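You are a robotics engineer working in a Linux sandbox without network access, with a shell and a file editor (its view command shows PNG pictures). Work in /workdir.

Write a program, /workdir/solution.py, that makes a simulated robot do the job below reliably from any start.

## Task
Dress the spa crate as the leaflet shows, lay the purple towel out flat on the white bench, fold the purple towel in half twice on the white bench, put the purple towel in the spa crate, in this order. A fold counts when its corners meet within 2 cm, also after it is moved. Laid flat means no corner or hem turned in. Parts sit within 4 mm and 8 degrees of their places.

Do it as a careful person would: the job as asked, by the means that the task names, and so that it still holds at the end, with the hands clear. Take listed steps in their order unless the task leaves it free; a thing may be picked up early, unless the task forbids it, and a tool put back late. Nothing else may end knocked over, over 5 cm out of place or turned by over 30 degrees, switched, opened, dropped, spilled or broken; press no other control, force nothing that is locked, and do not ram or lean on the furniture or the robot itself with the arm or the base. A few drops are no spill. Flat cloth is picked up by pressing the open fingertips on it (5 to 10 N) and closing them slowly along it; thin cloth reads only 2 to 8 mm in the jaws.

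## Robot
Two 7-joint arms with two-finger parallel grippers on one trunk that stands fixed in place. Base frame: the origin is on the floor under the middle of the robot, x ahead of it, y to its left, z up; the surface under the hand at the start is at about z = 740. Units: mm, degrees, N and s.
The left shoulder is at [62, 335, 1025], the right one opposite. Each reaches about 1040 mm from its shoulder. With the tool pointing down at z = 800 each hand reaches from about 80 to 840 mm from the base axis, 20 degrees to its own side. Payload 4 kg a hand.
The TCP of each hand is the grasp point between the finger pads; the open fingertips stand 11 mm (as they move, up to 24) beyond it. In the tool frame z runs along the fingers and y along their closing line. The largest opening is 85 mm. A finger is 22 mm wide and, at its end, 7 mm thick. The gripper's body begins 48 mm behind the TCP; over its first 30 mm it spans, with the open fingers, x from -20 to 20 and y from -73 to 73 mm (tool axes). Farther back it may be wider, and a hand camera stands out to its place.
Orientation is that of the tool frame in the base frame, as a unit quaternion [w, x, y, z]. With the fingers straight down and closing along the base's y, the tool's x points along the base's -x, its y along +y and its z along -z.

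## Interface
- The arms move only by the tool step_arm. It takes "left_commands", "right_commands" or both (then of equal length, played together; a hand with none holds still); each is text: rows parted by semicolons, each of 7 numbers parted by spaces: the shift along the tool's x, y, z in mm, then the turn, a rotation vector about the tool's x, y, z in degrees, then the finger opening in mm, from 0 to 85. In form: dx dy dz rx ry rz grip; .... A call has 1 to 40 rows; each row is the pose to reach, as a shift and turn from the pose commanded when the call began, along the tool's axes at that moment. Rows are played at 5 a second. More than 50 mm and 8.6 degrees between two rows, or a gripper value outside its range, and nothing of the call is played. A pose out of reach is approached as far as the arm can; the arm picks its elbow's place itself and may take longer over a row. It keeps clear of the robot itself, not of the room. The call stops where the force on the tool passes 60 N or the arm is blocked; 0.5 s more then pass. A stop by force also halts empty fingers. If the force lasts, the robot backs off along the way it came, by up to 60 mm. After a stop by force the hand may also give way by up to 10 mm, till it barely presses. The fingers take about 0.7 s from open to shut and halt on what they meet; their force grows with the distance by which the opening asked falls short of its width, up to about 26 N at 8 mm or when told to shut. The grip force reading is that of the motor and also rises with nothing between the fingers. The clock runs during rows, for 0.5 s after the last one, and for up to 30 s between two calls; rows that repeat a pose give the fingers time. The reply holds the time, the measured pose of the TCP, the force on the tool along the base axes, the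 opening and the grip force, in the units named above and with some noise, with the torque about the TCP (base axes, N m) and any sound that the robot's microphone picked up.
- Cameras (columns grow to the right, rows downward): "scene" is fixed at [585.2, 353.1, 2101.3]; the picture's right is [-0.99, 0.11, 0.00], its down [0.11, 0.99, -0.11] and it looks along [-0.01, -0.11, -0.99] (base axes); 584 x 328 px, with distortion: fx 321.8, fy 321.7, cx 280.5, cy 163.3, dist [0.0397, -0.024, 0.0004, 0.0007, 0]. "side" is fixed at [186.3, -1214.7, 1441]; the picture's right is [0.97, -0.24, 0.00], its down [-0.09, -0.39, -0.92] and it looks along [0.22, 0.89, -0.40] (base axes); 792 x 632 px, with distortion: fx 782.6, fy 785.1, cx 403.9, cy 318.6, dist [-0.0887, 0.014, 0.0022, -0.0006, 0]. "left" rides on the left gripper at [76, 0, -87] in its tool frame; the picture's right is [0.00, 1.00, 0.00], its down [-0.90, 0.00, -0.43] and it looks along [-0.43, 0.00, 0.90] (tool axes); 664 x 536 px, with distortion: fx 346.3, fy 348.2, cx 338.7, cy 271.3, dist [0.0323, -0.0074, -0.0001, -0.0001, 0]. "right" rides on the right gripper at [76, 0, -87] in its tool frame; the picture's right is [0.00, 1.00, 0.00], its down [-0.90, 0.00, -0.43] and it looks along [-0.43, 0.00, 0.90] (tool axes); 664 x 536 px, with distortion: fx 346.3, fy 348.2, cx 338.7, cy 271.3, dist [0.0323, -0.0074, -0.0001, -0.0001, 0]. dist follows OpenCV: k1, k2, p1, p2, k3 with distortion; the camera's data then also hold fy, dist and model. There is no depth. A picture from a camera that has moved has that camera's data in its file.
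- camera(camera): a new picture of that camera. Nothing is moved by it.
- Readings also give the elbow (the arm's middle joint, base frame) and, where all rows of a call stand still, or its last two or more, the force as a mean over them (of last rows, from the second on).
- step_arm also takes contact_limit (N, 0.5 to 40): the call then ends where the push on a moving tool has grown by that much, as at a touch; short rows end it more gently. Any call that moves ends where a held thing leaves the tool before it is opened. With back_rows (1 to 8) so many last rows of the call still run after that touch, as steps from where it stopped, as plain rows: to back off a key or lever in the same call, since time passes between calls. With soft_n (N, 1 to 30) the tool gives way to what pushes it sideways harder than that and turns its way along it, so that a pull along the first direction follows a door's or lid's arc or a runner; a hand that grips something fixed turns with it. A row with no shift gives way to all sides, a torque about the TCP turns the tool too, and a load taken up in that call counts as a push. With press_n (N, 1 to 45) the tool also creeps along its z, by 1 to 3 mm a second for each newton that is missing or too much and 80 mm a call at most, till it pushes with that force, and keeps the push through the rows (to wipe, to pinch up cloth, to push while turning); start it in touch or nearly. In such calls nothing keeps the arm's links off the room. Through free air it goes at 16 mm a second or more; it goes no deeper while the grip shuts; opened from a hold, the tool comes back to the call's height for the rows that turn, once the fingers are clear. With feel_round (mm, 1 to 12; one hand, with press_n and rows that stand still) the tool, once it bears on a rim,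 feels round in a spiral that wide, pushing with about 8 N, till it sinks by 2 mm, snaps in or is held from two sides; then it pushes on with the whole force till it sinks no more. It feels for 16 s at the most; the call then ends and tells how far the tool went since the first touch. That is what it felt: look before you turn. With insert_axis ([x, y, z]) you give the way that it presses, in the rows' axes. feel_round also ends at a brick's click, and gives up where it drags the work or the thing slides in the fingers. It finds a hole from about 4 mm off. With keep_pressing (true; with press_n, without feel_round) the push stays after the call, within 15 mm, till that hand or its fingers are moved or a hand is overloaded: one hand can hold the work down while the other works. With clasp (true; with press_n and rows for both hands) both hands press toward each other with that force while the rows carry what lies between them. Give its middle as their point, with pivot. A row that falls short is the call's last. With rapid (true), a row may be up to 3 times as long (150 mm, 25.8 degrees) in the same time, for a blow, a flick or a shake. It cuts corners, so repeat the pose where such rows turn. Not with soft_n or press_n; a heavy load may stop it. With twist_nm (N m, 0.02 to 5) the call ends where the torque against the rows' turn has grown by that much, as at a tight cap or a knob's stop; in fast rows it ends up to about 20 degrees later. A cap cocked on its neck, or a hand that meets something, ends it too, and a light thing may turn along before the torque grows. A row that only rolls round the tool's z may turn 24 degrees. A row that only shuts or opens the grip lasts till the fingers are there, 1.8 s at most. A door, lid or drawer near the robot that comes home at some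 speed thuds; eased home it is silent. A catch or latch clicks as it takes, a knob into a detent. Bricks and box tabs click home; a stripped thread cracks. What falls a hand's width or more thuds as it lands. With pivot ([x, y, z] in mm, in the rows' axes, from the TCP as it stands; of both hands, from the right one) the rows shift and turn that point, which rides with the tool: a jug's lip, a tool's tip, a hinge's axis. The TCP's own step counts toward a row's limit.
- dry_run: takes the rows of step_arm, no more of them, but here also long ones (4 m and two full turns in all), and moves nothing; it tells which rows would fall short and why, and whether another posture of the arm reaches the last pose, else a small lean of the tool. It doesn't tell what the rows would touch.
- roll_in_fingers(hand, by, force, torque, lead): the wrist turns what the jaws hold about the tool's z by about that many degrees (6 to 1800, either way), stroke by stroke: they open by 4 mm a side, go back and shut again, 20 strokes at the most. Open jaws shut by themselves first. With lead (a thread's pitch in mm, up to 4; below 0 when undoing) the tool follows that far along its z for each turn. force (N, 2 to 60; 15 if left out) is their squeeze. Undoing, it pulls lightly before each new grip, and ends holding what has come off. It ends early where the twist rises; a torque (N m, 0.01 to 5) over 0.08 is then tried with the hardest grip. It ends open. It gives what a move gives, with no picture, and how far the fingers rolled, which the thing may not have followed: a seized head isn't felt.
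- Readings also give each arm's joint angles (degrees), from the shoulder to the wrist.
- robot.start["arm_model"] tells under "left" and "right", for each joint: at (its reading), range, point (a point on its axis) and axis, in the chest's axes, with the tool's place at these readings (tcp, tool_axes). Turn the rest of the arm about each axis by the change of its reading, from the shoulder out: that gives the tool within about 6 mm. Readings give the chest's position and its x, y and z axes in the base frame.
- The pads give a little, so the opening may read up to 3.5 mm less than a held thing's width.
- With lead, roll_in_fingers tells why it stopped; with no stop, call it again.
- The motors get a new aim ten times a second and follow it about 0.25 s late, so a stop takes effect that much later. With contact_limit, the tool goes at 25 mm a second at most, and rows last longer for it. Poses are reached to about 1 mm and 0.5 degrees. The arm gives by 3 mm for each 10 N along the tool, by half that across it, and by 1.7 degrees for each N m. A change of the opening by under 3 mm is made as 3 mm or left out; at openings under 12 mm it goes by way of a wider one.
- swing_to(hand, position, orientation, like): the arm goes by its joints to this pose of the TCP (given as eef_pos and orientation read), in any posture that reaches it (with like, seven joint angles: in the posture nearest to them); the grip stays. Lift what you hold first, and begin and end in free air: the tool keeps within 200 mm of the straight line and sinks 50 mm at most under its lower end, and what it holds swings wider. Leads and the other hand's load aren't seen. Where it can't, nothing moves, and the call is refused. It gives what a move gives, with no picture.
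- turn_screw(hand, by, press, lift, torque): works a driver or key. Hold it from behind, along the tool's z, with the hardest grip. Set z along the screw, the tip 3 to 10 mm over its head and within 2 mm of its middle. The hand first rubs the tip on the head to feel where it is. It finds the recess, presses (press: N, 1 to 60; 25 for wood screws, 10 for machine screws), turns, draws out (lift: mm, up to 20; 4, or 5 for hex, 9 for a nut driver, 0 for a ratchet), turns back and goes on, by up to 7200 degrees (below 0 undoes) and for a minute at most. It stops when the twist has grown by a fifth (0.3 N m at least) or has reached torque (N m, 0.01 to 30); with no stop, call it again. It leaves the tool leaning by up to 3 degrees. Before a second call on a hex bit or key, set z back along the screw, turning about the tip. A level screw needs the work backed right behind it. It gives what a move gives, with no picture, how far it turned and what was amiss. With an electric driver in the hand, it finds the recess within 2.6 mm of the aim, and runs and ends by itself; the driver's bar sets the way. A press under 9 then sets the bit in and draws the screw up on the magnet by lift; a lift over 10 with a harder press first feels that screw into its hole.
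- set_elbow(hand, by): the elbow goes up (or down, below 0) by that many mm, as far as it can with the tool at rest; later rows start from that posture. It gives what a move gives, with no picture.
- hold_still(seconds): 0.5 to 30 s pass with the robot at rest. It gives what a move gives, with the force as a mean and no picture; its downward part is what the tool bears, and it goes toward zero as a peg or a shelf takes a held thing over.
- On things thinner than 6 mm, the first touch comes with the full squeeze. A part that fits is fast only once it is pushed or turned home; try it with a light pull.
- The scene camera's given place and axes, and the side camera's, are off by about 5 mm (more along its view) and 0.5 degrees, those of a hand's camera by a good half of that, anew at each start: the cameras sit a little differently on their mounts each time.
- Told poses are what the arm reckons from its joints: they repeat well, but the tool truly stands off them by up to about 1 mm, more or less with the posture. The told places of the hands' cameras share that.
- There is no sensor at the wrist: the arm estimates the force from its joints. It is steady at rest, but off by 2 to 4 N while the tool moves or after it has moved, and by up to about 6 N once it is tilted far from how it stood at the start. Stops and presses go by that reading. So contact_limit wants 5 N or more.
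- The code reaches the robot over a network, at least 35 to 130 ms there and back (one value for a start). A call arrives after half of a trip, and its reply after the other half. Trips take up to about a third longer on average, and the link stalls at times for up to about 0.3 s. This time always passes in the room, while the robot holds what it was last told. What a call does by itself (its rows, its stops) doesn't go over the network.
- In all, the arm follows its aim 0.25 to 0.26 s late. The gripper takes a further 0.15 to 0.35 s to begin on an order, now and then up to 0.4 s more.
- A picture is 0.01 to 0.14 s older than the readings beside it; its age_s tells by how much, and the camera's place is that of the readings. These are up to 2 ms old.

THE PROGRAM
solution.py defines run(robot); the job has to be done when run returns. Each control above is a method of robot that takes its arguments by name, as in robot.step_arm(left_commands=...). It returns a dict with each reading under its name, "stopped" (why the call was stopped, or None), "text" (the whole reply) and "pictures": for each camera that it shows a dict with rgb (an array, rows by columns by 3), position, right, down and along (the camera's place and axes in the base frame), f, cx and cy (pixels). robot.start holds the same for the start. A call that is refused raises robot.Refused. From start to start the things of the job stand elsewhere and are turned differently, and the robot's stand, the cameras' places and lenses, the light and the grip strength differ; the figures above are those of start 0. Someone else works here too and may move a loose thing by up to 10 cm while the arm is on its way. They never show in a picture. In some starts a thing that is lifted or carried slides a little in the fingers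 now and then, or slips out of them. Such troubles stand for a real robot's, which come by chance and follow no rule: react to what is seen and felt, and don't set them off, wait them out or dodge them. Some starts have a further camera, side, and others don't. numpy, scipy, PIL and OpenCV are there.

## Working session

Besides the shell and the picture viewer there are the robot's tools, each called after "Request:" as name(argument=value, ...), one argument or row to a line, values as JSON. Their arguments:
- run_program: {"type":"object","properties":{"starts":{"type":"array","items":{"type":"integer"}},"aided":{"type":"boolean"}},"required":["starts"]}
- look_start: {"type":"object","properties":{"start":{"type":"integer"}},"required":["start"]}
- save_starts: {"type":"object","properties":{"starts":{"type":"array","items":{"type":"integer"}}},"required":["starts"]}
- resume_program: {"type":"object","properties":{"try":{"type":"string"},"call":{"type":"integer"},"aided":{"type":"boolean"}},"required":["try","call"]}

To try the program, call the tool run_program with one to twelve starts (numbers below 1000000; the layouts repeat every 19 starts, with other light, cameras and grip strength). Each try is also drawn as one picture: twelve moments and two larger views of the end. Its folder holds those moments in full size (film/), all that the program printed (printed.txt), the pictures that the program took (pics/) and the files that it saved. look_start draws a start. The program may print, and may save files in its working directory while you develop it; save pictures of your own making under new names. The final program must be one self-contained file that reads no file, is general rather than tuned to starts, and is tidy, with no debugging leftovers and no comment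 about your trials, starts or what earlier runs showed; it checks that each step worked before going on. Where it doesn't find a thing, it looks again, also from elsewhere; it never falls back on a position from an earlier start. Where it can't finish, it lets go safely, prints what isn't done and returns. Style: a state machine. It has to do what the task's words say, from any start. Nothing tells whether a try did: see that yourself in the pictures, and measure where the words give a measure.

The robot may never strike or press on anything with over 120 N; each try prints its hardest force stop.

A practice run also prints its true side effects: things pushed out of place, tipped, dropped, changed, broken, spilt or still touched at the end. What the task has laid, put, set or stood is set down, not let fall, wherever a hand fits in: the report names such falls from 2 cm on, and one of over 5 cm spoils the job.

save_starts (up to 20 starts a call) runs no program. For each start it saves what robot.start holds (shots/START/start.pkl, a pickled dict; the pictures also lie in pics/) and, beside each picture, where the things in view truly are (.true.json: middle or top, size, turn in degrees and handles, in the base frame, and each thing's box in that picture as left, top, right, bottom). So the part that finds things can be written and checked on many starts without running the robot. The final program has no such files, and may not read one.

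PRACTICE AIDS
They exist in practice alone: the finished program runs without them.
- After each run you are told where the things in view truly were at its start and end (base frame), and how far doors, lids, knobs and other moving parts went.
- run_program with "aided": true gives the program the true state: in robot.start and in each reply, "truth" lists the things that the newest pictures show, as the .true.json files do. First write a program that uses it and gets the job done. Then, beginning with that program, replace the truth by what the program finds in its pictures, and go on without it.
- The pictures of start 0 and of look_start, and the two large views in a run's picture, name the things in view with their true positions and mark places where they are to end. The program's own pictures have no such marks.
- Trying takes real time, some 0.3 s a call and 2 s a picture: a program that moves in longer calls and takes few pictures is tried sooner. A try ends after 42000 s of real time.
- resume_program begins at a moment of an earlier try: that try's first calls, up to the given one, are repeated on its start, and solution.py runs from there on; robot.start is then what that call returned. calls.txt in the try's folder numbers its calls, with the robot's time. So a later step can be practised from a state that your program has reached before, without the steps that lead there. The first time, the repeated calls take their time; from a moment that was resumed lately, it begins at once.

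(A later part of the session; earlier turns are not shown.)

```bash
cd /workdir; for s in 0 7 12 13 18; do W=150 SKIP='elbow|release|lay at|RESULT|^(spread|lay_out|catch)' tools/lg 018 $s | awk '/^==/{print} /^turn_to/{f=1} f'; done
```

```text
== 0
turn_to_towel #181 t=364 
 see #186 a0.277 box [166 244] doubt inf [] T 469,380,5 573,347,5 685,324,6 488,408,54 open 0.28 top 65
hang #186 t=372 
 pinch #190 [l [661 363] c2@46 lean 0 m-1] [(10, 6.5)] [0.0]
 LOST at [hang, pinch, pinch, check_hold] [0.0, 85.2]
 see #195 a0.267 box [164 244] doubt inf [] T 469,380,5 573,347,5 678,333,9 488,407,55 open 0.28 top 65
hang #195 t=390 
 pinch #199 [l [539 486] c3@94 lean 0 m-0] [(14, 7.8)] [7.9]
 lowest #206 [ 554 441 1026] err [-2 -1 1]
 see #219 a0.366 box [258 298] doubt 3.7 [c1@1, c3@63] T 427,544,3 285,372,3 343,462,19 290,684,2 open 0.37 top 33
hang #219 t=476 
 pinch #223 [l [287 416] c1@44 lean 25 m-6] [(9, 3.1)] [6.0]
 lowest #231 [543 336 934] err [1 1 1]
 see #244 a0.597 box [257 447] doubt 2.9 [c3@2, c1@54] T 395,647,8 234,709,16 467,436,8 226,299,3 open 0.59 top 29
 pinch #250 [l [236 734] c1@25 lean 5 m-28, r [254 330] c3@42 lean 10 m-21] [(11, 4.5), (5, 3.2)] [7.9, 4.3]
 see #260 a0.588 box [258 444] doubt 0.9 [c2@2, c1@2] T 680,647,7 537,786,3 680,400,8 409,363,3 open 0.59 top 27
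 #263 step_arm [out of reach] [] (r, [654.6, 374.2, 910.5], [-0.2, 1.3, 0.0], 48.0)
 #264 step_arm [out of reach] [] (r, [653.2, 373.0, 935.0], [0.1, 2.1, -2.9], 48.0)
 #265 swing_to right
 #266 step_arm [out of reach] [] (r, [655.0, 372.6, 911.3], [0.2, 1.5, -2.6], 48.0)
 pinch #266 [l [519 748] c1@42 lean 15 m-25, r [640 413] c2@42 lean 50 m-83] None [48.5, 48.0]
 LOST at [spread, pinch, pinch] [48.5, 48.0]
 #268 step_arm [out of reach] [] (r, [653.2, 370.9, 944.0], [0.7, 0.5, -1.0], 48.0)
 #269 step_arm [out of reach] [] (r, [651.7, 370.1, 962.2], [0.4, 1.2, -2.0], 48.0)
 #270 swing_to right
 see #275 a0.588 box [258 444] doubt 0.9 [c2@2, c1@1] T 680,647,7 537,786,3 680,400,8 409,363,3 open 0.59 top 27
 #278 step_arm [out of reach] [] (r, [654.7, 371.5, 907.9], [-0.6, 0.9, -2.4], 48.0)
 #279 step_arm [out of reach] [] (r, [652.9, 370.8, 932.5], [1.9, 0.7, -2.0], 48.0)
 #280 swing_to right
 #281 step_arm [out of reach] [] (r, [652.5, 372.4, 907.2], [0.2, 0.8, -2.5], 48.0)
 pinch #281 [l [519 748] c1@42 lean 15 m-25, r [640 413] c2@42 lean 50 m-85] None [48.5, 48.0]
 LOST at [spread, pinch, pinch] [48.5, 48.0]
 #283 step_arm [out of reach] [] (r, [650.8, 371.1, 938.1], [0.6, 0.5, -0.8], 48.0)
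 #284 step_arm [out of reach] [] (r, [649.5, 369.9, 958.4], [2.0, 1.2, -2.5], 48.0)
 #285 swing_to right
 see #290 a0.587 box [258 443] doubt 0.9 [c2@2, c1@2] T 680,647,7 537,786,3 680,400,8 409,363,3 open 0.59 top 27
 #293 step_arm [out of reach] [] (r, [654.3, 371.6, 906.7], [0.4, 1.4, -2.0], 48.0)
 #294 step_arm [out of reach] [] (r, [653.2, 370.6, 935.2], [0.9, 1.9, -4.0], 48.0)
 #295 swing_to right
 #296 step_arm [out of reach] [] (r, [652.3, 373.0, 907.7], [0.3, 2.2, -2.1], 48.0)
 pinch #296 [l [520 747] c1@42 lean 15 m-25, r [641 413] c2@41 lean 50 m-85] None [48.5, 48.0]
 LOST at [spread, pinch, pinch] [48.5, 48.0]
 #298 step_arm [out of reach] [] (r, [650.0, 371.1, 936.6], [1.1, 1.2, -1.8], 48.0)
 #299 step_arm [out of reach] [] (r, [649.0, 370.7, 957.9], [0.4, 1.1, -2.5], 48.0)
 #300 swing_to right
 see #305 a0.587 box [258 444] doubt 0.9 [c2@2, c1@1] T 680,647,7 537,786,3 680,400,8 409,363,3 open 0.59 top 27
 #308 step_arm [out of reach] [] (r, [653.7, 370.7, 906.8], [0.9, 1.5, -1.7], 48.0)
 #309 step_arm [out of reach] [] (r, [652.0, 369.7, 935.6], [0.8, 1.7, -1.4], 48.0)
 #310 swing_to right
 #311 step_arm [out of reach] [] (r, [655.1, 370.5, 908.5], [1.0, 1.1, -1.2], 48.0)
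 pinch #311 [l [519 747] c1@43 lean 15 m-26, r [640 412] c2@42 lean 50 m-85] None [48.5, 48.0]
 LOST at [spread, pinch, pinch] [48.5, 48.0]
 #313 step_arm [out of reach] [] (r, [653.5, 369.0, 939.2], [1.5, 0.9, -1.4], 48.0)
 #314 step_arm [out of reach] [] (r, [652.3, 367.7, 957.0], [1.4, 1.8, -1.8], 48.0)
 #315 swing_to right
 see #320 a0.587 box [258 444] doubt 0.8 [c2@2, c1@2] T 680,647,7 537,786,3 680,400,8 409,363,3 open 0.59 top 27
 #323 step_arm [out of reach] [] (r, [652.6, 372.4, 908.3], [0.5, 0.8, -2.9], 48.0)
 #324 step_arm [out of reach] [] (r, [652.4, 370.4, 932.8], [0.0, 1.6, -2.2], 48.0)
 #325 swing_to right
 #326 step_arm [out of reach] [] (r, [657.2, 367.2, 909.0], [1.2, 0.6, -0.7], 48.0)
 pinch #326 [l [519 748] c1@42 lean 15 m-25, r [640 412] c2@41 lean 50 m-86] None [48.5, 48.0]
 LOST at [spread, pinch, pinch] [48.5, 48.0]
 #328 step_arm [out of reach] [] (r, [654.9, 365.4, 939.8], [1.3, -0.4, -3.4], 48.0)
 #329 step_arm [out of reach] [] (r, [654.2, 364.4, 958.5], [1.0, 1.2, -1.3], 48.0)
 #330 swing_to right
 see #335 a0.586 box [258 443] doubt 0.8 [c2@2, c1@2] T 680,647,7 537,786,3 680,400,8 409,363,3 open 0.59 top 27
 #338 step_arm [out of reach] [] (r, [654.8, 370.5, 905.2], [-0.1, 1.3, -1.5], 48.0)
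 #339 step_arm [out of reach] [] (r, [653.8, 368.6, 933.8], [0.1, 1.6, -3.6], 48.0)
 #340 swing_to right
 #341 step_arm [out of reach] [] (r, [653.4, 371.9, 910.8], [0.7, 1.0, -3.0], 48.0)
 pinch #341 [l [519 748] c1@42 lean 15 m-25, r [640 413] c2@42 lean 50 m-87] None [48.5, 48.0]
 LOST at [spread, pinch, pinch] [48.5, 48.0]
 #343 step_arm [out of reach] [] (r, [651.5, 371.4, 932.9], [1.1, 0.7, -1.3], 48.0)
 #344 step_arm [out of reach] [] (r, [650.8, 369.2, 954.7], [0.8, 0.6, -2.1], 48.0)
 #345 swing_to right
 see #350 a0.587 box [257 444] doubt 0.9 [c2@2, c1@1] T 680,647,7 537,786,3 680,400,8 409,363,3 open 0.59 top 27
 #353 step_arm [out of reach] [] (r, [652.8, 372.7, 911.1], [-0.1, 0.7, -1.7], 48.0)
 #354 step_arm [out of reach] [] (r, [652.1, 371.2, 936.4], [-0.2, 2.3, -2.2], 48.0)
 #355 swing_to right
 #356 step_arm [out of reach] [] (r, [653.3, 372.1, 912.3], [0.3, -0.7, -1.1], 48.0)
 pinch #356 [l [520 746] c1@43 lean 15 m-27, r [640 412] c2@41 lean 50 m-86] None [48.5, 48.0]
 LOST at [spread, pinch, pinch] [48.5, 48.0]
 #358 step_arm [out of reach] [] (r, [652.3, 370.6, 945.4], [-0.3, 1.4, -1.9], 48.0)
 #359 step_arm [out of reach] [] (r, [650.2, 369.0, 969.7], [1.0, 0.5, -3.0], 48.0)
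 #360 swing_to right
 see #366 a0.586 box [257 444] doubt 0.9 [c2@2, c1@1] T 680,647,7 537,786,3 680,400,8 409,363,3 open 0.59 top 27
 #369 step_arm [out of reach] [] (r, [651.9, 372.5, 907.8], [0.8, 0.5, -2.1], 48.0)
 #370 step_arm [out of reach] [] (r, [651.0, 371.3, 932.1], [1.2, 1.2, -1.9], 48.0)
 #371 swing_to right
 #372 step_arm [out of reach] [] (r, [657.0, 370.7, 907.1], [0.6, 1.8, -1.9], 48.0)
 pinch #372 [l [520 747] c1@43 lean 15 m-26, r [641 413] c2@41 lean 50 m-85] None [48.5, 48.0]
 LOST at [spread, pinch, pinch] [48.5, 48.0]
 #374 step_arm [out of reach] [] (r, [655.0, 369.0, 937.7], [1.1, 1.8, -1.5], 48.0)
 #375 step_arm [out of reach] [] (r, [654.3, 367.2, 958.2], [1.3, 0.2, -2.1], 48.0)
 #376 swing_to right
 see #382 a0.587 box [258 444] doubt 0.9 [c2@2, c1@1] T 680,647,7 537,786,3 680,400,8 409,363,3 open 0.59 top 27
 #385 step_arm [out of reach] [] (r, [655.6, 371.3, 909.4], [0.4, 1.4, -2.1], 48.0)
 #386 step_arm [out of reach] [] (r, [654.1, 370.6, 933.6], [0.4, 1.6, -3.6], 48.0)
 #387 swing_to right
 #388 step_arm [out of reach] [] (r, [653.5, 374.2, 906.2], [0.5, 0.8, -1.3], 48.0)
 pinch #388 [l [519 748] c1@42 lean 15 m-25, r [640 413] c2@42 lean 50 m-84] None [48.5, 48.0]
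 LOST at [spread, pinch, pinch] [48.5, 48.0]
 #390 step_arm [out of reach] [] (r, [651.9, 372.2, 937.7], [0.5, 1.4, -4.4], 48.0)
 #391 step_arm [out of reach] [] (r, [650.5, 370.8, 957.9], [0.4, 1.2, -2.9], 48.0)
 #392 swing_to right
 see #397 a0.586 box [258 442] doubt 0.8 [c2@2, c1@2] T 680,647,7 537,786,3 680,400,8 409,363,3 open 0.59 top 27
 #400 step_arm [out of reach] [] (r, [652.2, 372.7, 908.3], [1.3, 1.0, -2.0], 48.0)
 #401 step_arm [out of reach] [] (r, [650.6, 371.7, 932.3], [0.2, 0.1, -2.0], 48.0)
 #402 swing_to right
 #403 step_arm [out of reach] [] (r, [654.1, 372.0, 908.2], [0.6, 1.7, -2.4], 48.0)
 pinch #403 [l [519 748] c1@42 lean 15 m-25, r [640 413] c2@42 lean 50 m-86] None [48.5, 48.0]
 LOST at [spread, pinch, pinch] [48.5, 48.0]
 #405 step_arm [out of reach] [] (r, [651.2, 370.5, 937.9], [1.8, 2.0, -1.5], 48.0)
 #406 step_arm [out of reach] [] (r, [649.9, 369.4, 957.7], [0.5, 1.5, -2.5], 48.0)
 #407 swing_to right
 see #413 a0.586 box [257 443] doubt 0.9 [c2@2, c1@1] T 680,647,7 537,786,3 680,400,8 409,363,3 open 0.59 top 27
 #416 step_arm [out of reach] [] (r, [655.6, 370.7, 907.3], [0.7, 0.8, -1.9], 48.0)
 #417 step_arm [out of reach] [] (r, [653.7, 369.6, 935.7], [0.7, 1.4, -2.8], 48.0)
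 #418 swing_to right
 #419 step_arm [out of reach] [] (r, [652.3, 373.6, 910.4], [0.5, 1.9, -1.8], 48.0)
 pinch #419 [l [519 747] c1@43 lean 15 m-26, r [640 413] c2@42 lean 50 m-86] None [48.5, 48.0]
 LOST at [spread, pinch, pinch] [48.5, 48.0]
 #421 step_arm [out of reach] [] (r, [650.9, 372.3, 933.0], [-0.5, 1.9, -2.3], 48.0)
 #422 step_arm [out of reach] [] (r, [648.8, 371.6, 954.5], [0.5, 1.4, -2.3], 48.0)
 #423 swing_to right
 see #429 a0.587 box [258 443] doubt 0.9 [c2@2, c1@2] T 680,647,7 537,786,3 680,400,8 409,363,3 open 0.59 top 27
 #432 step_arm [out of reach] [] (r, [654.0, 373.8, 909.5], [0.7, 1.4, -1.4], 48.0)
 #433 step_arm [out of reach] [] (r, [652.8, 372.7, 935.3], [2.0, 2.5, -2.1], 48.0)
 #434 swing_to right
 #435 step_arm [out of reach] [] (r, [653.8, 374.0, 907.1], [-0.2, 1.1, -2.0], 48.0)
 pinch #435 [l [519 748] c1@42 lean 15 m-25, r [640 413] c2@42 lean 50 m-84] None [48.5, 48.0]
 LOST at [spread, pinch, pinch] [48.5, 48.0]
 #437 step_arm [out of reach] [] (r, [651.9, 372.4, 938.2], [-0.1, 1.5, -1.4], 48.0)
 #438 step_arm [out of reach] [] (r, [650.2, 371.4, 958.0], [0.6, 2.1, -2.6], 48.0)
 #439 swing_to right
 see #444 a0.588 box [258 444] doubt 0.8 [c2@2, c1@1] T 680,647,7 537,786,3 680,400,8 409,363,3 open 0.59 top 27
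 #447 step_arm [out of reach] [] (r, [653.8, 368.2, 910.5], [0.2, 1.0, -2.7], 48.0)
 #448 step_arm [out of reach] [] (r, [652.5, 366.1, 934.4], [0.5, 2.2, -2.6], 48.0)
 #449 swing_to right
 #450 step_arm [out of reach] [] (r, [656.5, 364.3, 911.9], [0.8, 0.6, -2.6], 48.0)
 pinch #450 [l [519 747] c1@43 lean 15 m-26, r [640 412] c2@41 lean 50 m-87] None [48.5, 48.0]
 LOST at [spread, pinch, pinch] [48.5, 48.0]
 #452 step_arm [out of reach] [] (r, [655.4, 363.2, 933.2], [0.5, 0.7, -2.2], 48.0)
 #453 step_arm [out of reach] [] (r, [654.0, 361.3, 954.8], [1.4, 2.3, -2.2], 48.0)
 #454 swing_to right
 see #460 a0.588 box [258 444] doubt 0.9 [c2@2, c1@1] T 680,647,7 537,786,3 680,400,8 409,363,3 open 0.59 top 27
 #463 step_arm [out of reach] [] (r, [656.6, 370.2, 907.4], [-0.4, 1.3, -3.3], 48.0)
 #464 step_arm [out of reach] [] (r, [654.3, 369.5, 931.8], [1.4, 1.5, -1.7], 48.0)
 #465 swing_to right
 #466 step_arm [out of reach] [] (r, [657.2, 367.2, 906.2], [1.7, 1.5, -2.7], 48.0)
 pinch #466 [l [520 747] c1@43 lean 15 m-26, r [640 412] c2@41 lean 50 m-86] None [48.5, 48.0]
 LOST at [spread, pinch, pinch] [48.5, 48.0]
END t=1117 T 680,647,7 537,786,3 680,400,8 409,363,3 open 0.59 top 27 gaps 
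== 7
turn_to_towel #186 t=390 
 see #190 a0.264 box [186 225] doubt inf [] T 529,401,6 618,362,5 731,318,4 563,440,60 open 0.27 top 60
hang #190 t=395 
 pinch #195 [l [714 359] c2@45 lean 5 m-2] [(5, 4.0)] [2.9]
 lowest #203 [564 403 914] err [ 9 -54 36]
 see #216 a0.718 box [277 424] doubt 0.5 [c0@3, c3@3] T 368,233,3 415,338,3 312,715,3 561,600,5 open 0.71 top 25
 pinch #222 [l [518 596] c3@44 lean 0 m-5, r [348 269] c0@41 lean 15 m-24] [(8, 4.1), (6, 3.6)] [6.5, 3.6]
 #224 step_arm row 9 (right hand): the held thing left th [left the tool] [] (l, [631.0, 670.9, 987.3], [0.9, 2.1, 0.5], 5.9) (r, [582.8, 298.7, 986.6
 LOST at [spread, lay, carry, check_hold] [5.9, 0.0]
 see #234 a0.358 box [226 359] doubt 1.9 [c3@2, c0@20] T 688,460,38 445,432,3 563,471,39 299,440,14 open 0.36 top 39
hang #234 t=518 
 mismatch #236 0.13
 pinch #238 [l [667 449] c0@24 lean 0 m-1] [(10, 6.9)] [5.9]
 lowest #244 [543 418 892] err [-12 -69 37]
 see #257 a0.729 box [274 432] doubt 0.4 [c2@2, c1@4] T 357,741,6 584,589,3 356,240,3 407,346,3 open 0.73 top 21
 pinch #263 [l [539 593] c1@45 lean 0 m-5, r [340 279] c2@42 lean 10 m-15] [(6, 3.8), (8, 3.2)] [4.3, 4.0]
 #270 step_arm [out of reach] [] (r, [321.9, 325.8, 886.4], [-0.2, -1.1, 1.3], 47.5)
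 #271 step_arm [out of reach] [] (r, [321.9, 325.8, 886.4], [-0.2, -0.8, 1.5], 47.5)
 #272 swing_to right
 see #279 a1.009 box [281 421] doubt 0.3 [c3@5, c0@4] T 580,726,4 307,717,10 316,310,12 587,312,13 open 1.00 top 13
fold_lengthwise #279 t=640 
 pinch #285 [l [341 695] c1@41 lean 0 m-3, r [355 328] c2@43 lean 10 m-5] [(7, 3.7), (8, 3.3)] [3.2, 4.0]
 see #293 a0.514 box [144 434] folds 1 OFF 6 -5,+4,13 / +1,-1,9
fold_across #293 t=676 
 pinch #297 [l [529 351] c2@62 lean 6 m-7] [(4, 1.1)] [10.1]
 LOST at [fold_across] [8.8, 48.4]
 see #307 a0.345 box [179 359] folds 1 OFF 7 -4,+6,26 / +1,-3,9
hang #307 t=702 
 pinch #311 [l [299 448] c2@85 lean 25 m-7] [(12, 4.5)] [5.9]
 lowest #317 [534 357 991] err [1 0 1]
 see #331 a0.414 box [166 404] doubt 1.9 [c0@4, c2@43] T 289,283,6 313,297,12 394,662,3 498,617,6 open 0.42 top 37
hang #331 t=778 
 pinch #335 [l [319 317] c1@21 lean 25 m-18] [(11, 4.5)] [5.9]
 lowest #342 [506 346 981] err [ 38 71 -54]
 lowest #352 [508 342 982] err [ 23 136 -97]
 lowest #362 [508 343 982] err [ 39 87 -68]
 lowest #372 [508 342 982] err [ 30 111 -82]
 lowest #382 [505 344 982] err [ 29 99 -80]
 lowest #392 [510 342 982] err [ 32 141 -98]
 LOST at [catch] [5.2, 84.8]
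 see #403 a0.327 box [166 326] doubt inf [] T 318,405,19 314,416,36 511,342,3 593,392,3 open 0.33 top 37
hang #403 t=958 
 pinch #407 [l [589 386] c3@7 lean 0 m-1] [(13, 7.4)] [7.2]
 lowest #413 [571 440 972] err [-0 -0 1]
 see #426 a0.522 box [276 354] doubt 2.6 [c1@2, c3@30] T 492,478,8 307,277,5 434,517,3 264,678,4 open 0.51 top 33
 pinch #432 [l [285 676] c3@21 lean 0 m-30, r [325 316] c1@43 lean 0 m-42] [(14, 6.6), (7, 4.0)] [7.9, 4.3]
 see #442 a0.516 box [237 415] doubt 1.1 [c1@6, c3@87] T 529,471,8 321,315,3 559,628,17 420,719,3 open 0.52 top 30
 pinch #448 [l [362 696] c3@63 lean 5 m-15, r [362 336] c1@47 lean 10 m-9] [(9, 4.6), (5, 2.9)] [7.2, 4.9]
END t=1102 T 521,465,9 311,314,4 555,626,12 424,723,3 open 0.51 top 28 gaps 
== 12
turn_to_towel #262 t=526 
 see #267 a0.259 box [158 248] doubt inf [] T 527,391,3 626,349,3 750,329,8 553,424,56 open 0.27 top 75
hang #267 t=534 
 pinch #271 [l [585 482] c3@66 lean 0 m-0] [(12, 7.4)] [6.3]
 lowest #278 [ 570 415 1021] err [4 6 2]
 see #291 a0.575 box [280 374] doubt 2.2 [c1@2, c2@2] T 479,484,3 268,307,3 538,550,3 330,728,3 open 0.57 top 40
 pinch #297 [l [498 567] c2@43 lean 0 m-4, r [261 351] c1@44 lean 5 m-9] [(7, 3.4), (7, 4.5)] [4.3, 6.9]
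 see #309 a0.837 box [285 392] doubt 2.4 [c1@28, c2@3] T 537,407,3 327,347,24 322,699,11 596,711,5 open 0.82 top 37
 pinch #315 [l [358 682] c2@40 lean 0 m-5, r [388 339] c1@62 lean 15 m-8] [(5, 3.3), (4, 1.3)] [6.3, 10.6]
 see #326 a0.944 box [287 415] doubt 0.9 [c0@1, c3@1] T 568,284,3 316,344,3 348,699,7 623,692,7 open 0.94 top 23
 pinch #332 [l [587 671] c3@42 lean 0 m-5, r [537 316] c0@44 lean 30 m-14] [(7, 3.6), (4, 3.1)] [3.6, 7.3]
 see #343 a1.011 box [284 419] doubt 0.5 [c1@1, c2@3] T 345,317,3 621,340,3 586,752,3 315,727,8 open 1.00 top 9
< truncated lines 218-370 >
... [483 453] c2@42 lean 50 m-87] None [48.5, 48.5]
 LOST at [spread, pinch, pinch] [48.5, 48.5]
 #458 step_arm [out of reach] [] (r, [504.4, 419.1, 938.2], [-1.2, 1.5, -2.9], 48.5)
 #459 step_arm [out of reach] [] (r, [502.0, 418.1, 956.9], [0.3, 0.2, -4.7], 48.5)
 #460 swing_to right
 see #465 a0.606 box [279 411] doubt 2.1 [c2@2, c1@8] T 414,641,7 288,750,16 525,455,7 306,288,10 open 0.60 top 37
 #468 step_arm [out of reach] [] (r, [510.3, 416.0, 912.2], [-0.1, 2.5, -4.6], 48.5)
 #469 step_arm [out of reach] [] (r, [510.0, 414.8, 936.6], [-0.2, 2.1, -3.4], 48.5)
 #470 swing_to right
 #471 step_arm [out of reach] [] (r, [509.0, 416.3, 907.4], [1.1, -0.4, -4.5], 48.5)
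 pinch #471 [l [295 715] c1@35 lean 25 m-15, r [484 453] c2@41 lean 50 m-86] None [48.5, 48.5]
 LOST at [spread, pinch, pinch] [48.5, 48.5]
 #473 step_arm [out of reach] [] (r, [508.4, 415.0, 937.5], [1.2, 0.8, -4.4], 48.5)
 #474 step_arm [out of reach] [] (r, [507.1, 413.6, 958.2], [0.3, 0.4, -3.3], 48.5)
 #475 swing_to right
 see #480 a0.606 box [279 411] doubt 2.1 [c2@2, c1@8] T 414,641,7 288,750,16 525,455,7 306,288,10 open 0.60 top 37
 #483 step_arm [out of reach] [] (r, [504.1, 422.0, 911.8], [-1.1, 1.1, -1.2], 48.5)
 #484 step_arm [out of reach] [] (r, [501.9, 420.6, 934.8], [0.3, 2.0, -3.2], 48.5)
 #485 swing_to right
 #486 step_arm [out of reach] [] (r, [506.7, 420.6, 906.5], [-0.5, 1.4, -4.4], 48.5)
 pinch #486 [l [296 715] c1@35 lean 25 m-15, r [483 453] c2@42 lean 50 m-87] None [48.5, 48.5]
 LOST at [spread, pinch, pinch] [48.5, 48.5]
END t=1119 T 414,641,7 288,750,16 525,455,7 306,288,10 open 0.60 top 37 gaps 
== 18
turn_to_towel #206 t=421 
 see #211 a0.260 box [161 228] doubt inf [] T 486,412,5 587,375,4 684,346,6 519,468,50 open 0.26 top 79
hang #211 t=428 
 pinch #215 [l [668 386] c2@43 lean 0 m-0] [(12, 6.4)] [4.5]
 lowest #221 [552 431 917] err [ -51 -110 52]
 see #234 a0.915 box [279 416] doubt 0.4 [c0@0, c3@2] T 542,314,3 275,241,3 184,624,3 393,705,3 open 0.91 top 31
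 #237 step_arm [out of reach] [] (r, [523.6, 295.2, 911.7], [0.5, -1.5, 0.3], 48.3)
 #238 step_arm [out of reach] [] (r, [523.2, 293.5, 923.9], [0.6, -1.6, -0.5], 48.3)
 #239 swing_to right
 #240 step_arm [out of reach] [] (r, [521.5, 295.6, 911.4], [0.4, -1.8, 0.5], 48.3)
 pinch #240 [l [370 667] c3@45 lean 0 m-3, r [500 324] c0@43 lean 15 m-69] None [48.3, 48.3]
 LOST at [spread, pinch, pinch] [48.3, 48.3]
 #242 step_arm [out of reach] [] (r, [520.9, 294.2, 922.1], [0.8, -1.7, 0.5], 48.3)
 #243 step_arm [out of reach] [] (r, [519.9, 293.4, 931.9], [0.5, -1.4, 1.1], 48.3)
 #244 swing_to right
 see #249 a0.914 box [279 417] doubt 0.4 [c0@1, c3@1] T 542,314,3 275,241,3 184,624,3 393,705,3 open 0.91 top 31
 #252 step_arm [out of reach] [] (r, [517.8, 299.1, 909.0], [1.5, -2.5, 0.1], 48.3)
 #253 step_arm [out of reach] [] (r, [517.3, 298.4, 920.7], [0.9, -1.3, -0.1], 48.3)
 #254 swing_to right
 #255 step_arm [out of reach] [] (r, [520.4, 297.1, 908.9], [0.5, -1.7, 0.2], 48.3)
 pinch #255 [l [369 668] c3@44 lean 0 m-3, r [501 324] c0@43 lean 15 m-74] None [48.3, 48.3]
 LOST at [spread, pinch, pinch] [48.3, 48.3]
 #257 step_arm [out of reach] [] (r, [519.8, 295.9, 919.7], [0.9, -1.8, 0.0], 48.3)
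 #258 step_arm [out of reach] [] (r, [518.5, 295.1, 930.8], [0.5, -0.9, 1.0], 48.3)
 #259 swing_to right
 see #264 a0.914 box [280 416] doubt 0.4 [c0@0, c3@1] T 542,314,3 275,241,3 184,624,3 393,705,3 open 0.91 top 31
 #267 step_arm [out of reach] [] (r, [519.5, 304.8, 907.4], [-0.1, -1.7, 0.5], 48.3)
 #268 step_arm [out of reach] [] (r, [518.2, 303.6, 918.9], [1.1, -1.1, 1.2], 48.3)
 #269 swing_to right
 #270 step_arm [out of reach] [] (r, [517.6, 299.7, 907.5], [0.4, -1.2, 0.4], 48.3)
 pinch #270 [l [370 667] c3@44 lean 0 m-3, r [500 324] c0@43 lean 15 m-69] None [48.3, 48.3]
 LOST at [spread, pinch, pinch] [48.3, 48.3]
 #272 step_arm [out of reach] [] (r, [517.2, 298.9, 918.7], [0.1, -0.9, 0.6], 48.3)
 #273 step_arm [out of reach] [] (r, [516.2, 297.8, 930.3], [0.2, -0.9, 0.6], 48.3)
 #274 swing_to right
 see #279 a0.914 box [280 416] doubt 0.4 [c0@0, c3@1] T 542,314,3 275,241,3 184,624,3 393,705,3 open 0.91 top 31
 #282 step_arm [out of reach] [] (r, [520.4, 298.7, 913.5], [-0.7, -0.9, 0.2], 48.3)
 #283 step_arm [out of reach] [] (r, [518.9, 297.6, 924.9], [-0.1, -0.7, 0.3], 48.3)
 #284 swing_to right
 #285 step_arm [out of reach] [] (r, [519.7, 297.7, 908.6], [0.9, -1.8, 1.8], 48.3)
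 pinch #285 [l [370 668] c3@44 lean 0 m-3, r [500 324] c0@43 lean 15 m-69] None [48.3, 48.3]
 LOST at [spread, pinch, pinch] [48.3, 48.3]
 #287 step_arm [out of reach] [] (r, [519.2, 296.6, 920.5], [0.4, -1.4, 1.1], 48.3)
 #288 step_arm [out of reach] [] (r, [517.6, 295.4, 930.0], [0.7, -2.6, 0.0], 48.3)
 #289 swing_to right
 see #294 a0.914 box [280 416] doubt 0.4 [c0@0, c3@1] T 542,314,3 275,241,3 184,624,3 393,705,3 open 0.91 top 31
 #297 step_arm [out of reach] [] (r, [521.6, 298.1, 912.0], [1.3, -2.3, 0.8], 48.3)
 #298 step_arm [out of reach] [] (r, [521.2, 296.4, 923.5], [1.1, -1.5, 0.7], 48.3)
 #299 swing_to right
 #300 step_arm [out of reach] [] (r, [518.6, 299.7, 910.2], [1.1, -1.5, 0.8], 48.3)
 pinch #300 [l [370 667] c3@44 lean 0 m-3, r [500 324] c0@43 lean 15 m-69] None [48.3, 48.3]
 LOST at [spread, pinch, pinch] [48.3, 48.3]
 #302 step_arm [out of reach] [] (r, [517.9, 298.9, 921.9], [0.4, -0.8, 0.3], 48.3)
 #303 step_arm [out of reach] [] (r, [516.3, 297.7, 931.4], [0.4, -2.0, 0.2], 48.3)
 #304 swing_to right
 see #309 a0.914 box [280 417] doubt 0.5 [c0@1, c3@2] T 542,314,3 275,241,3 184,624,3 393,705,3 open 0.91 top 31
 #312 step_arm [out of reach] [] (r, [519.7, 298.8, 909.8], [0.5, -1.4, 0.5], 48.3)
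 #313 step_arm [out of reach] [] (r, [518.8, 297.6, 920.9], [0.2, -1.4, 1.0], 48.3)
 #314 swing_to right
 #315 step_arm [out of reach] [] (r, [520.3, 297.2, 908.9], [0.7, -1.8, 0.3], 48.3)
 pinch #315 [l [370 667] c3@45 lean 0 m-3, r [501 324] c0@42 lean 15 m-71] None [48.3, 48.3]
 LOST at [spread, pinch, pinch] [48.3, 48.3]
 #317 step_arm [out of reach] [] (r, [519.5, 295.5, 929.3], [1.1, -1.6, 1.1], 48.3)
 #318 step_arm [out of reach] [] (r, [518.7, 293.8, 938.8], [0.6, -1.7, 1.3], 48.3)
 #319 swing_to right
 see #324 a0.914 box [280 416] doubt 0.5 [c0@1, c3@2] T 542,314,3 275,241,3 184,624,3 393,705,3 open 0.91 top 31
 #327 step_arm [out of reach] [] (r, [521.1, 295.6, 908.8], [0.2, -2.5, 0.9], 48.3)
 #328 step_arm [out of reach] [] (r, [520.1, 294.7, 920.7], [1.2, -2.0, 0.9], 48.3)
 #329 swing_to right
 #330 step_arm [out of reach] [] (r, [523.5, 294.3, 910.3], [0.0, -1.2, 0.3], 48.3)
 pinch #330 [l [370 667] c3@45 lean 0 m-3, r [501 323] c0@42 lean 15 m-82] None [48.3, 48.3]
 LOST at [spread, pinch, pinch] [48.3, 48.3]
 #332 step_arm [out of reach] [] (r, [522.5, 293.6, 921.9], [-0.4, -1.4, 0.7], 48.3)
 #333 step_arm [out of reach] [] (r, [521.7, 291.9, 931.8], [-0.1, -1.3, 0.4], 48.3)
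 #334 swing_to right
 see #339 a0.914 box [280 417] doubt 0.5 [c0@1, c3@2] T 542,314,3 275,241,3 184,624,3 393,705,3 open 0.91 top 31
 #342 step_arm [out of reach] [] (r, [520.7, 297.9, 910.3], [0.9, -1.0, 1.0], 48.3)
 #343 step_arm [out of reach] [] (r, [520.7, 296.2, 922.5], [0.6, -1.1, 1.5], 48.3)
 #344 swing_to right
 #345 step_arm [out of reach] [] (r, [521.9, 296.9, 910.6], [1.1, -1.4, 0.1], 48.3)
 pinch #345 [l [370 667] c3@45 lean 0 m-3, r [500 324] c0@43 lean 15 m-68] None [48.3, 48.3]
 LOST at [spread, pinch, pinch] [48.3, 48.3]
 #347 step_arm [out of reach] [] (r, [521.2, 295.5, 921.6], [0.2, -0.9, 0.6], 48.3)
 #348 step_arm [out of reach] [] (r, [520.1, 294.7, 932.0], [-0.1, -0.5, 1.0], 48.3)
 #349 swing_to right
 see #354 a0.914 box [280 417] doubt 0.4 [c0@1, c3@2] T 542,314,3 275,241,3 184,624,3 393,705,3 open 0.91 top 31
 #357 step_arm [out of reach] [] (r, [524.6, 295.9, 909.4], [-0.1, -1.4, 0.6], 48.3)
 #358 step_arm [out of reach] [] (r, [523.1, 295.1, 921.2], [0.5, -1.6, 0.9], 48.3)
 #359 swing_to right
 #360 step_arm [out of reach] [] (r, [519.0, 303.5, 907.0], [0.8, -0.3, 1.0], 48.3)
 pinch #360 [l [370 667] c3@45 lean 0 m-3, r [500 325] c0@43 lean 15 m-68] None [48.3, 48.3]
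 LOST at [spread, pinch, pinch] [48.3, 48.3]
 #362 step_arm [out of reach] [] (r, [519.0, 302.0, 919.0], [0.8, -1.1, 0.5], 48.3)
 #363 step_arm [out of reach] [] (r, [518.1, 301.1, 929.1], [0.6, -0.8, -0.1], 48.3)
 #364 swing_to right
 see #369 a0.915 box [280 417] doubt 0.4 [c0@1, c3@2] T 542,314,3 275,241,3 184,624,3 393,705,3 open 0.91 top 31
 #372 step_arm [out of reach] [] (r, [521.7, 298.2, 911.1], [1.1, -1.5, 0.8], 48.3)
 #373 step_arm [out of reach] [] (r, [521.5, 297.1, 923.7], [0.6, -0.8, 0.6], 48.3)
 #374 swing_to right
 #375 step_arm [out of reach] [] (r, [521.2, 297.8, 910.5], [1.2, -0.3, 0.9], 48.3)
 pinch #375 [l [370 667] c3@45 lean 0 m-3, r [501 324] c0@42 lean 15 m-76] None [48.3, 48.3]
 LOST at [spread, pinch, pinch] [48.3, 48.3]
 #377 step_arm [out of reach] [] (r, [520.5, 296.4, 921.4], [0.2, -0.5, 0.1], 48.3)
 #378 step_arm [out of reach] [] (r, [519.9, 295.6, 931.1], [0.9, -0.1, 0.6], 48.3)
 #379 swing_to right
 see #384 a0.915 box [280 417] doubt 0.5 [c0@1, c3@1] T 542,314,3 275,241,3 184,624,3 393,705,3 open 0.91 top 31
 #387 step_arm [out of reach] [] (r, [520.2, 297.2, 909.0], [0.1, -1.4, 1.2], 48.3)
 #388 step_arm [out of reach] [] (r, [518.8, 296.3, 920.2], [-0.4, -2.4, 1.5], 48.3)
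 #389 swing_to right
 #390 step_arm [out of reach] [] (r, [522.8, 295.8, 911.4], [-0.6, -1.7, 1.9], 48.3)
 pinch #390 [l [370 667] c3@44 lean 0 m-3, r [501 324] c0@42 lean 15 m-70] None [48.3, 48.3]
 LOST at [spread, pinch, pinch] [48.3, 48.3]
 #392 step_arm [out of reach] [] (r, [522.9, 295.0, 921.3], [0.0, -0.4, 1.7], 48.3)
 #393 step_arm [out of reach] [] (r, [521.3, 294.1, 932.8], [0.2, -0.4, 1.6], 48.3)
 #394 swing_to right
 see #399 a0.915 box [280 417] doubt 0.4 [c0@1, c3@2] T 542,314,3 275,241,3 184,624,3 393,705,3 open 0.91 top 31
 #402 step_arm [out of reach] [] (r, [518.2, 299.7, 908.9], [1.2, -2.1, 0.7], 48.3)
 #403 step_arm [out of reach] [] (r, [517.6, 299.4, 921.1], [1.2, -2.3, 1.0], 48.3)
 #404 swing_to right
 #405 step_arm [out of reach] [] (r, [517.6, 301.4, 907.6], [0.9, -1.1, 0.1], 48.3)
 pinch #405 [l [370 667] c3@44 lean 0 m-3, r [500 324] c0@43 lean 15 m-68] None [48.3, 48.3]
 LOST at [spread, pinch, pinch] [48.3, 48.3]
 #407 step_arm [out of reach] [] (r, [516.6, 300.9, 918.5], [1.7, -1.7, -0.6], 48.3)
 #408 step_arm [out of reach] [] (r, [515.5, 299.1, 928.5], [0.9, -1.6, 1.2], 48.3)
 #409 swing_to right
 see #414 a0.912 box [279 417] doubt 0.4 [c0@2, c3@3] T 542,314,3 275,241,3 184,624,3 393,705,3 open 0.91 top 31
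 #417 step_arm [out of reach] [] (r, [522.4, 297.6, 910.9], [1.4, -1.2, 0.0], 48.3)
 #418 step_arm [out of reach] [] (r, [521.6, 296.3, 923.2], [0.9, -0.6, 0.4], 48.3)
 #419 swing_to right
 #420 step_arm [out of reach] [] (r, [517.2, 301.4, 909.8], [1.0, -2.1, -0.2], 48.3)
 pinch #420 [l [369 666] c3@46 lean 0 m-3, r [499 324] c0@44 lean 15 m-66] None [48.3, 48.3]
 LOST at [spread, pinch, pinch] [48.3, 48.3]
 #422 step_arm [out of reach] [] (r, [516.4, 300.5, 920.6], [1.0, -1.1, 0.0], 48.3)
 #423 step_arm [out of reach] [] (r, [515.6, 299.7, 931.2], [1.7, -1.7, 1.0], 48.3)
 #424 swing_to right
 see #430 a0.915 box [280 416] doubt 0.4 [c0@0, c3@2] T 542,314,3 275,241,3 184,624,3 393,705,3 open 0.91 top 31
 #433 step_arm [out of reach] [] (r, [518.6, 299.9, 908.4], [1.4, -1.8, 0.4], 48.3)
 #434 step_arm [out of reach] [] (r, [517.6, 299.4, 920.6], [1.1, -1.8, 0.9], 48.3)
 #435 swing_to right
 #436 step_arm [out of reach] [] (r, [520.8, 297.1, 912.0], [0.5, -1.7, 0.8], 48.3)
 pinch #436 [l [370 668] c3@44 lean 0 m-3, r [501 325] c0@43 lean 15 m-69] None [48.3, 48.3]
 LOST at [spread, pinch, pinch] [48.3, 48.3]
 #438 step_arm [out of reach] [] (r, [520.6, 296.0, 923.0], [1.0, -1.1, 0.8], 48.3)
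 #439 step_arm [out of reach] [] (r, [519.2, 294.9, 933.0], [1.4, 0.1, 0.4], 48.3)
 #440 swing_to right
 see #445 a0.915 box [280 417] doubt 0.5 [c0@1, c3@2] T 542,314,3 275,241,3 184,624,3 393,705,3 open 0.91 top 31
 #448 step_arm [out of reach] [] (r, [519.0, 299.5, 913.4], [1.3, -0.5, 0.9], 48.3)
 #449 step_arm [out of reach] [] (r, [518.4, 298.3, 924.6], [2.0, -1.2, 1.3], 48.3)
 #450 swing_to right
 #451 step_arm [out of reach] [] (r, [519.5, 298.2, 910.4], [0.5, -1.4, -0.9], 48.3)
 pinch #451 [l [369 667] c3@45 lean 0 m-3, r [501 324] c0@42 lean 15 m-75] None [48.3, 48.3]
 LOST at [spread, pinch, pinch] [48.3, 48.3]
 #453 step_arm [out of reach] [] (r, [519.2, 297.1, 921.9], [1.0, -0.7, -0.5], 48.3)
 #454 step_arm [out of reach] [] (r, [518.3, 295.9, 930.7], [0.2, -0.9, -0.6], 48.3)
 #455 swing_to right
 see #460 a0.915 box [280 416] doubt 0.4 [c0@1, c3@2] T 542,314,3 275,241,3 184,624,3 393,705,3 open 0.91 top 31
 #463 step_arm [out of reach] [] (r, [516.9, 299.8, 906.7], [0.5, -2.4, 0.2], 48.3)
 #464 step_arm [out of reach] [] (r, [515.9, 298.0, 925.4], [1.0, -1.6, 0.8], 48.3)
 #465 swing_to right
 #466 step_arm [out of reach] [] (r, [521.0, 295.9, 910.5], [0.2, -0.8, 0.2], 48.3)
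 pinch #466 [l [370 666] c3@45 lean 0 m-3, r [501 324] c0@42 lean 15 m-78] None [48.3, 48.3]
 LOST at [spread, pinch, pinch] [48.3, 48.3]
 #468 step_arm [out of reach] [] (r, [519.6, 295.0, 920.4], [0.4, -1.6, 0.0], 48.3)
 #469 step_arm [out of reach] [] (r, [519.0, 293.9, 930.8], [0.5, -1.1, 0.3], 48.3)
 #470 swing_to right
 see #475 a0.916 box [280 417] doubt 0.4 [c0@1, c3@2] T 542,314,3 275,241,3 184,624,3 393,705,3 open 0.91 top 31
 #478 step_arm [out of reach] [] (r, [520.8, 302.2, 909.8], [-0.3, -0.3, -0.3], 48.3)
 #479 step_arm [out of reach] [] (r, [520.0, 301.1, 921.3], [0.4, -0.8, -0.1], 48.3)
 #480 swing_to right
 #481 step_arm [out of reach] [] (r, [522.1, 295.0, 909.4], [1.6, -2.0, 0.5], 48.3)
 pinch #481 [l [370 667] c3@44 lean 0 m-3, r [501 324] c0@43 lean 15 m-71] None [48.3, 48.3]
 LOST at [spread, pinch, pinch] [48.3, 48.3]
 #483 step_arm [out of reach] [] (r, [521.4, 294.8, 920.2], [1.2, -2.0, 0.7], 48.3)
 #484 step_arm [out of reach] [] (r, [520.4, 293.8, 931.3], [1.2, -1.5, 0.7], 48.3)
 #485 swing_to right
 see #490 a0.914 box [280 417] doubt 0.4 [c0@0, c3@1] T 542,314,3 275,241,3 184,624,3 393,705,3 open 0.91 top 31
 #493 step_arm [out of reach] [] (r, [520.3, 299.5, 909.1], [1.0, -1.8, 0.3], 48.3)
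 #494 step_arm [out of reach] [] (r, [519.9, 297.8, 921.0], [0.8, -2.0, -0.2], 48.3)
 #495 swing_to right
 #496 step_arm [out of reach] [] (r, [519.4, 299.4, 913.4], [0.2, -1.1, 0.3], 48.3)
 pinch #496 [l [369 667] c3@44 lean 0 m-3, r [500 325] c0@43 lean 15 m-68] None [48.3, 48.3]
 LOST at [spread, pinch, pinch] [48.3, 48.3]
 #498 step_arm [out of reach] [] (r, [518.3, 298.7, 923.4], [-0.6, -0.5, 0.4], 48.3)
 #499 step_arm [out of reach] [] (r, [518.0, 296.9, 933.7], [0.2, -0.8, 0.2], 48.3)
 #500 swing_to right
 see #505 a0.915 box [279 416] doubt 0.5 [c0@1, c3@2] T 542,314,3 275,241,3 184,624,3 393,705,3 open 0.91 top 31
END t=1100 T 542,314,3 275,241,3 184,624,3 393,705,3 open 0.91 top 31 gaps 
```

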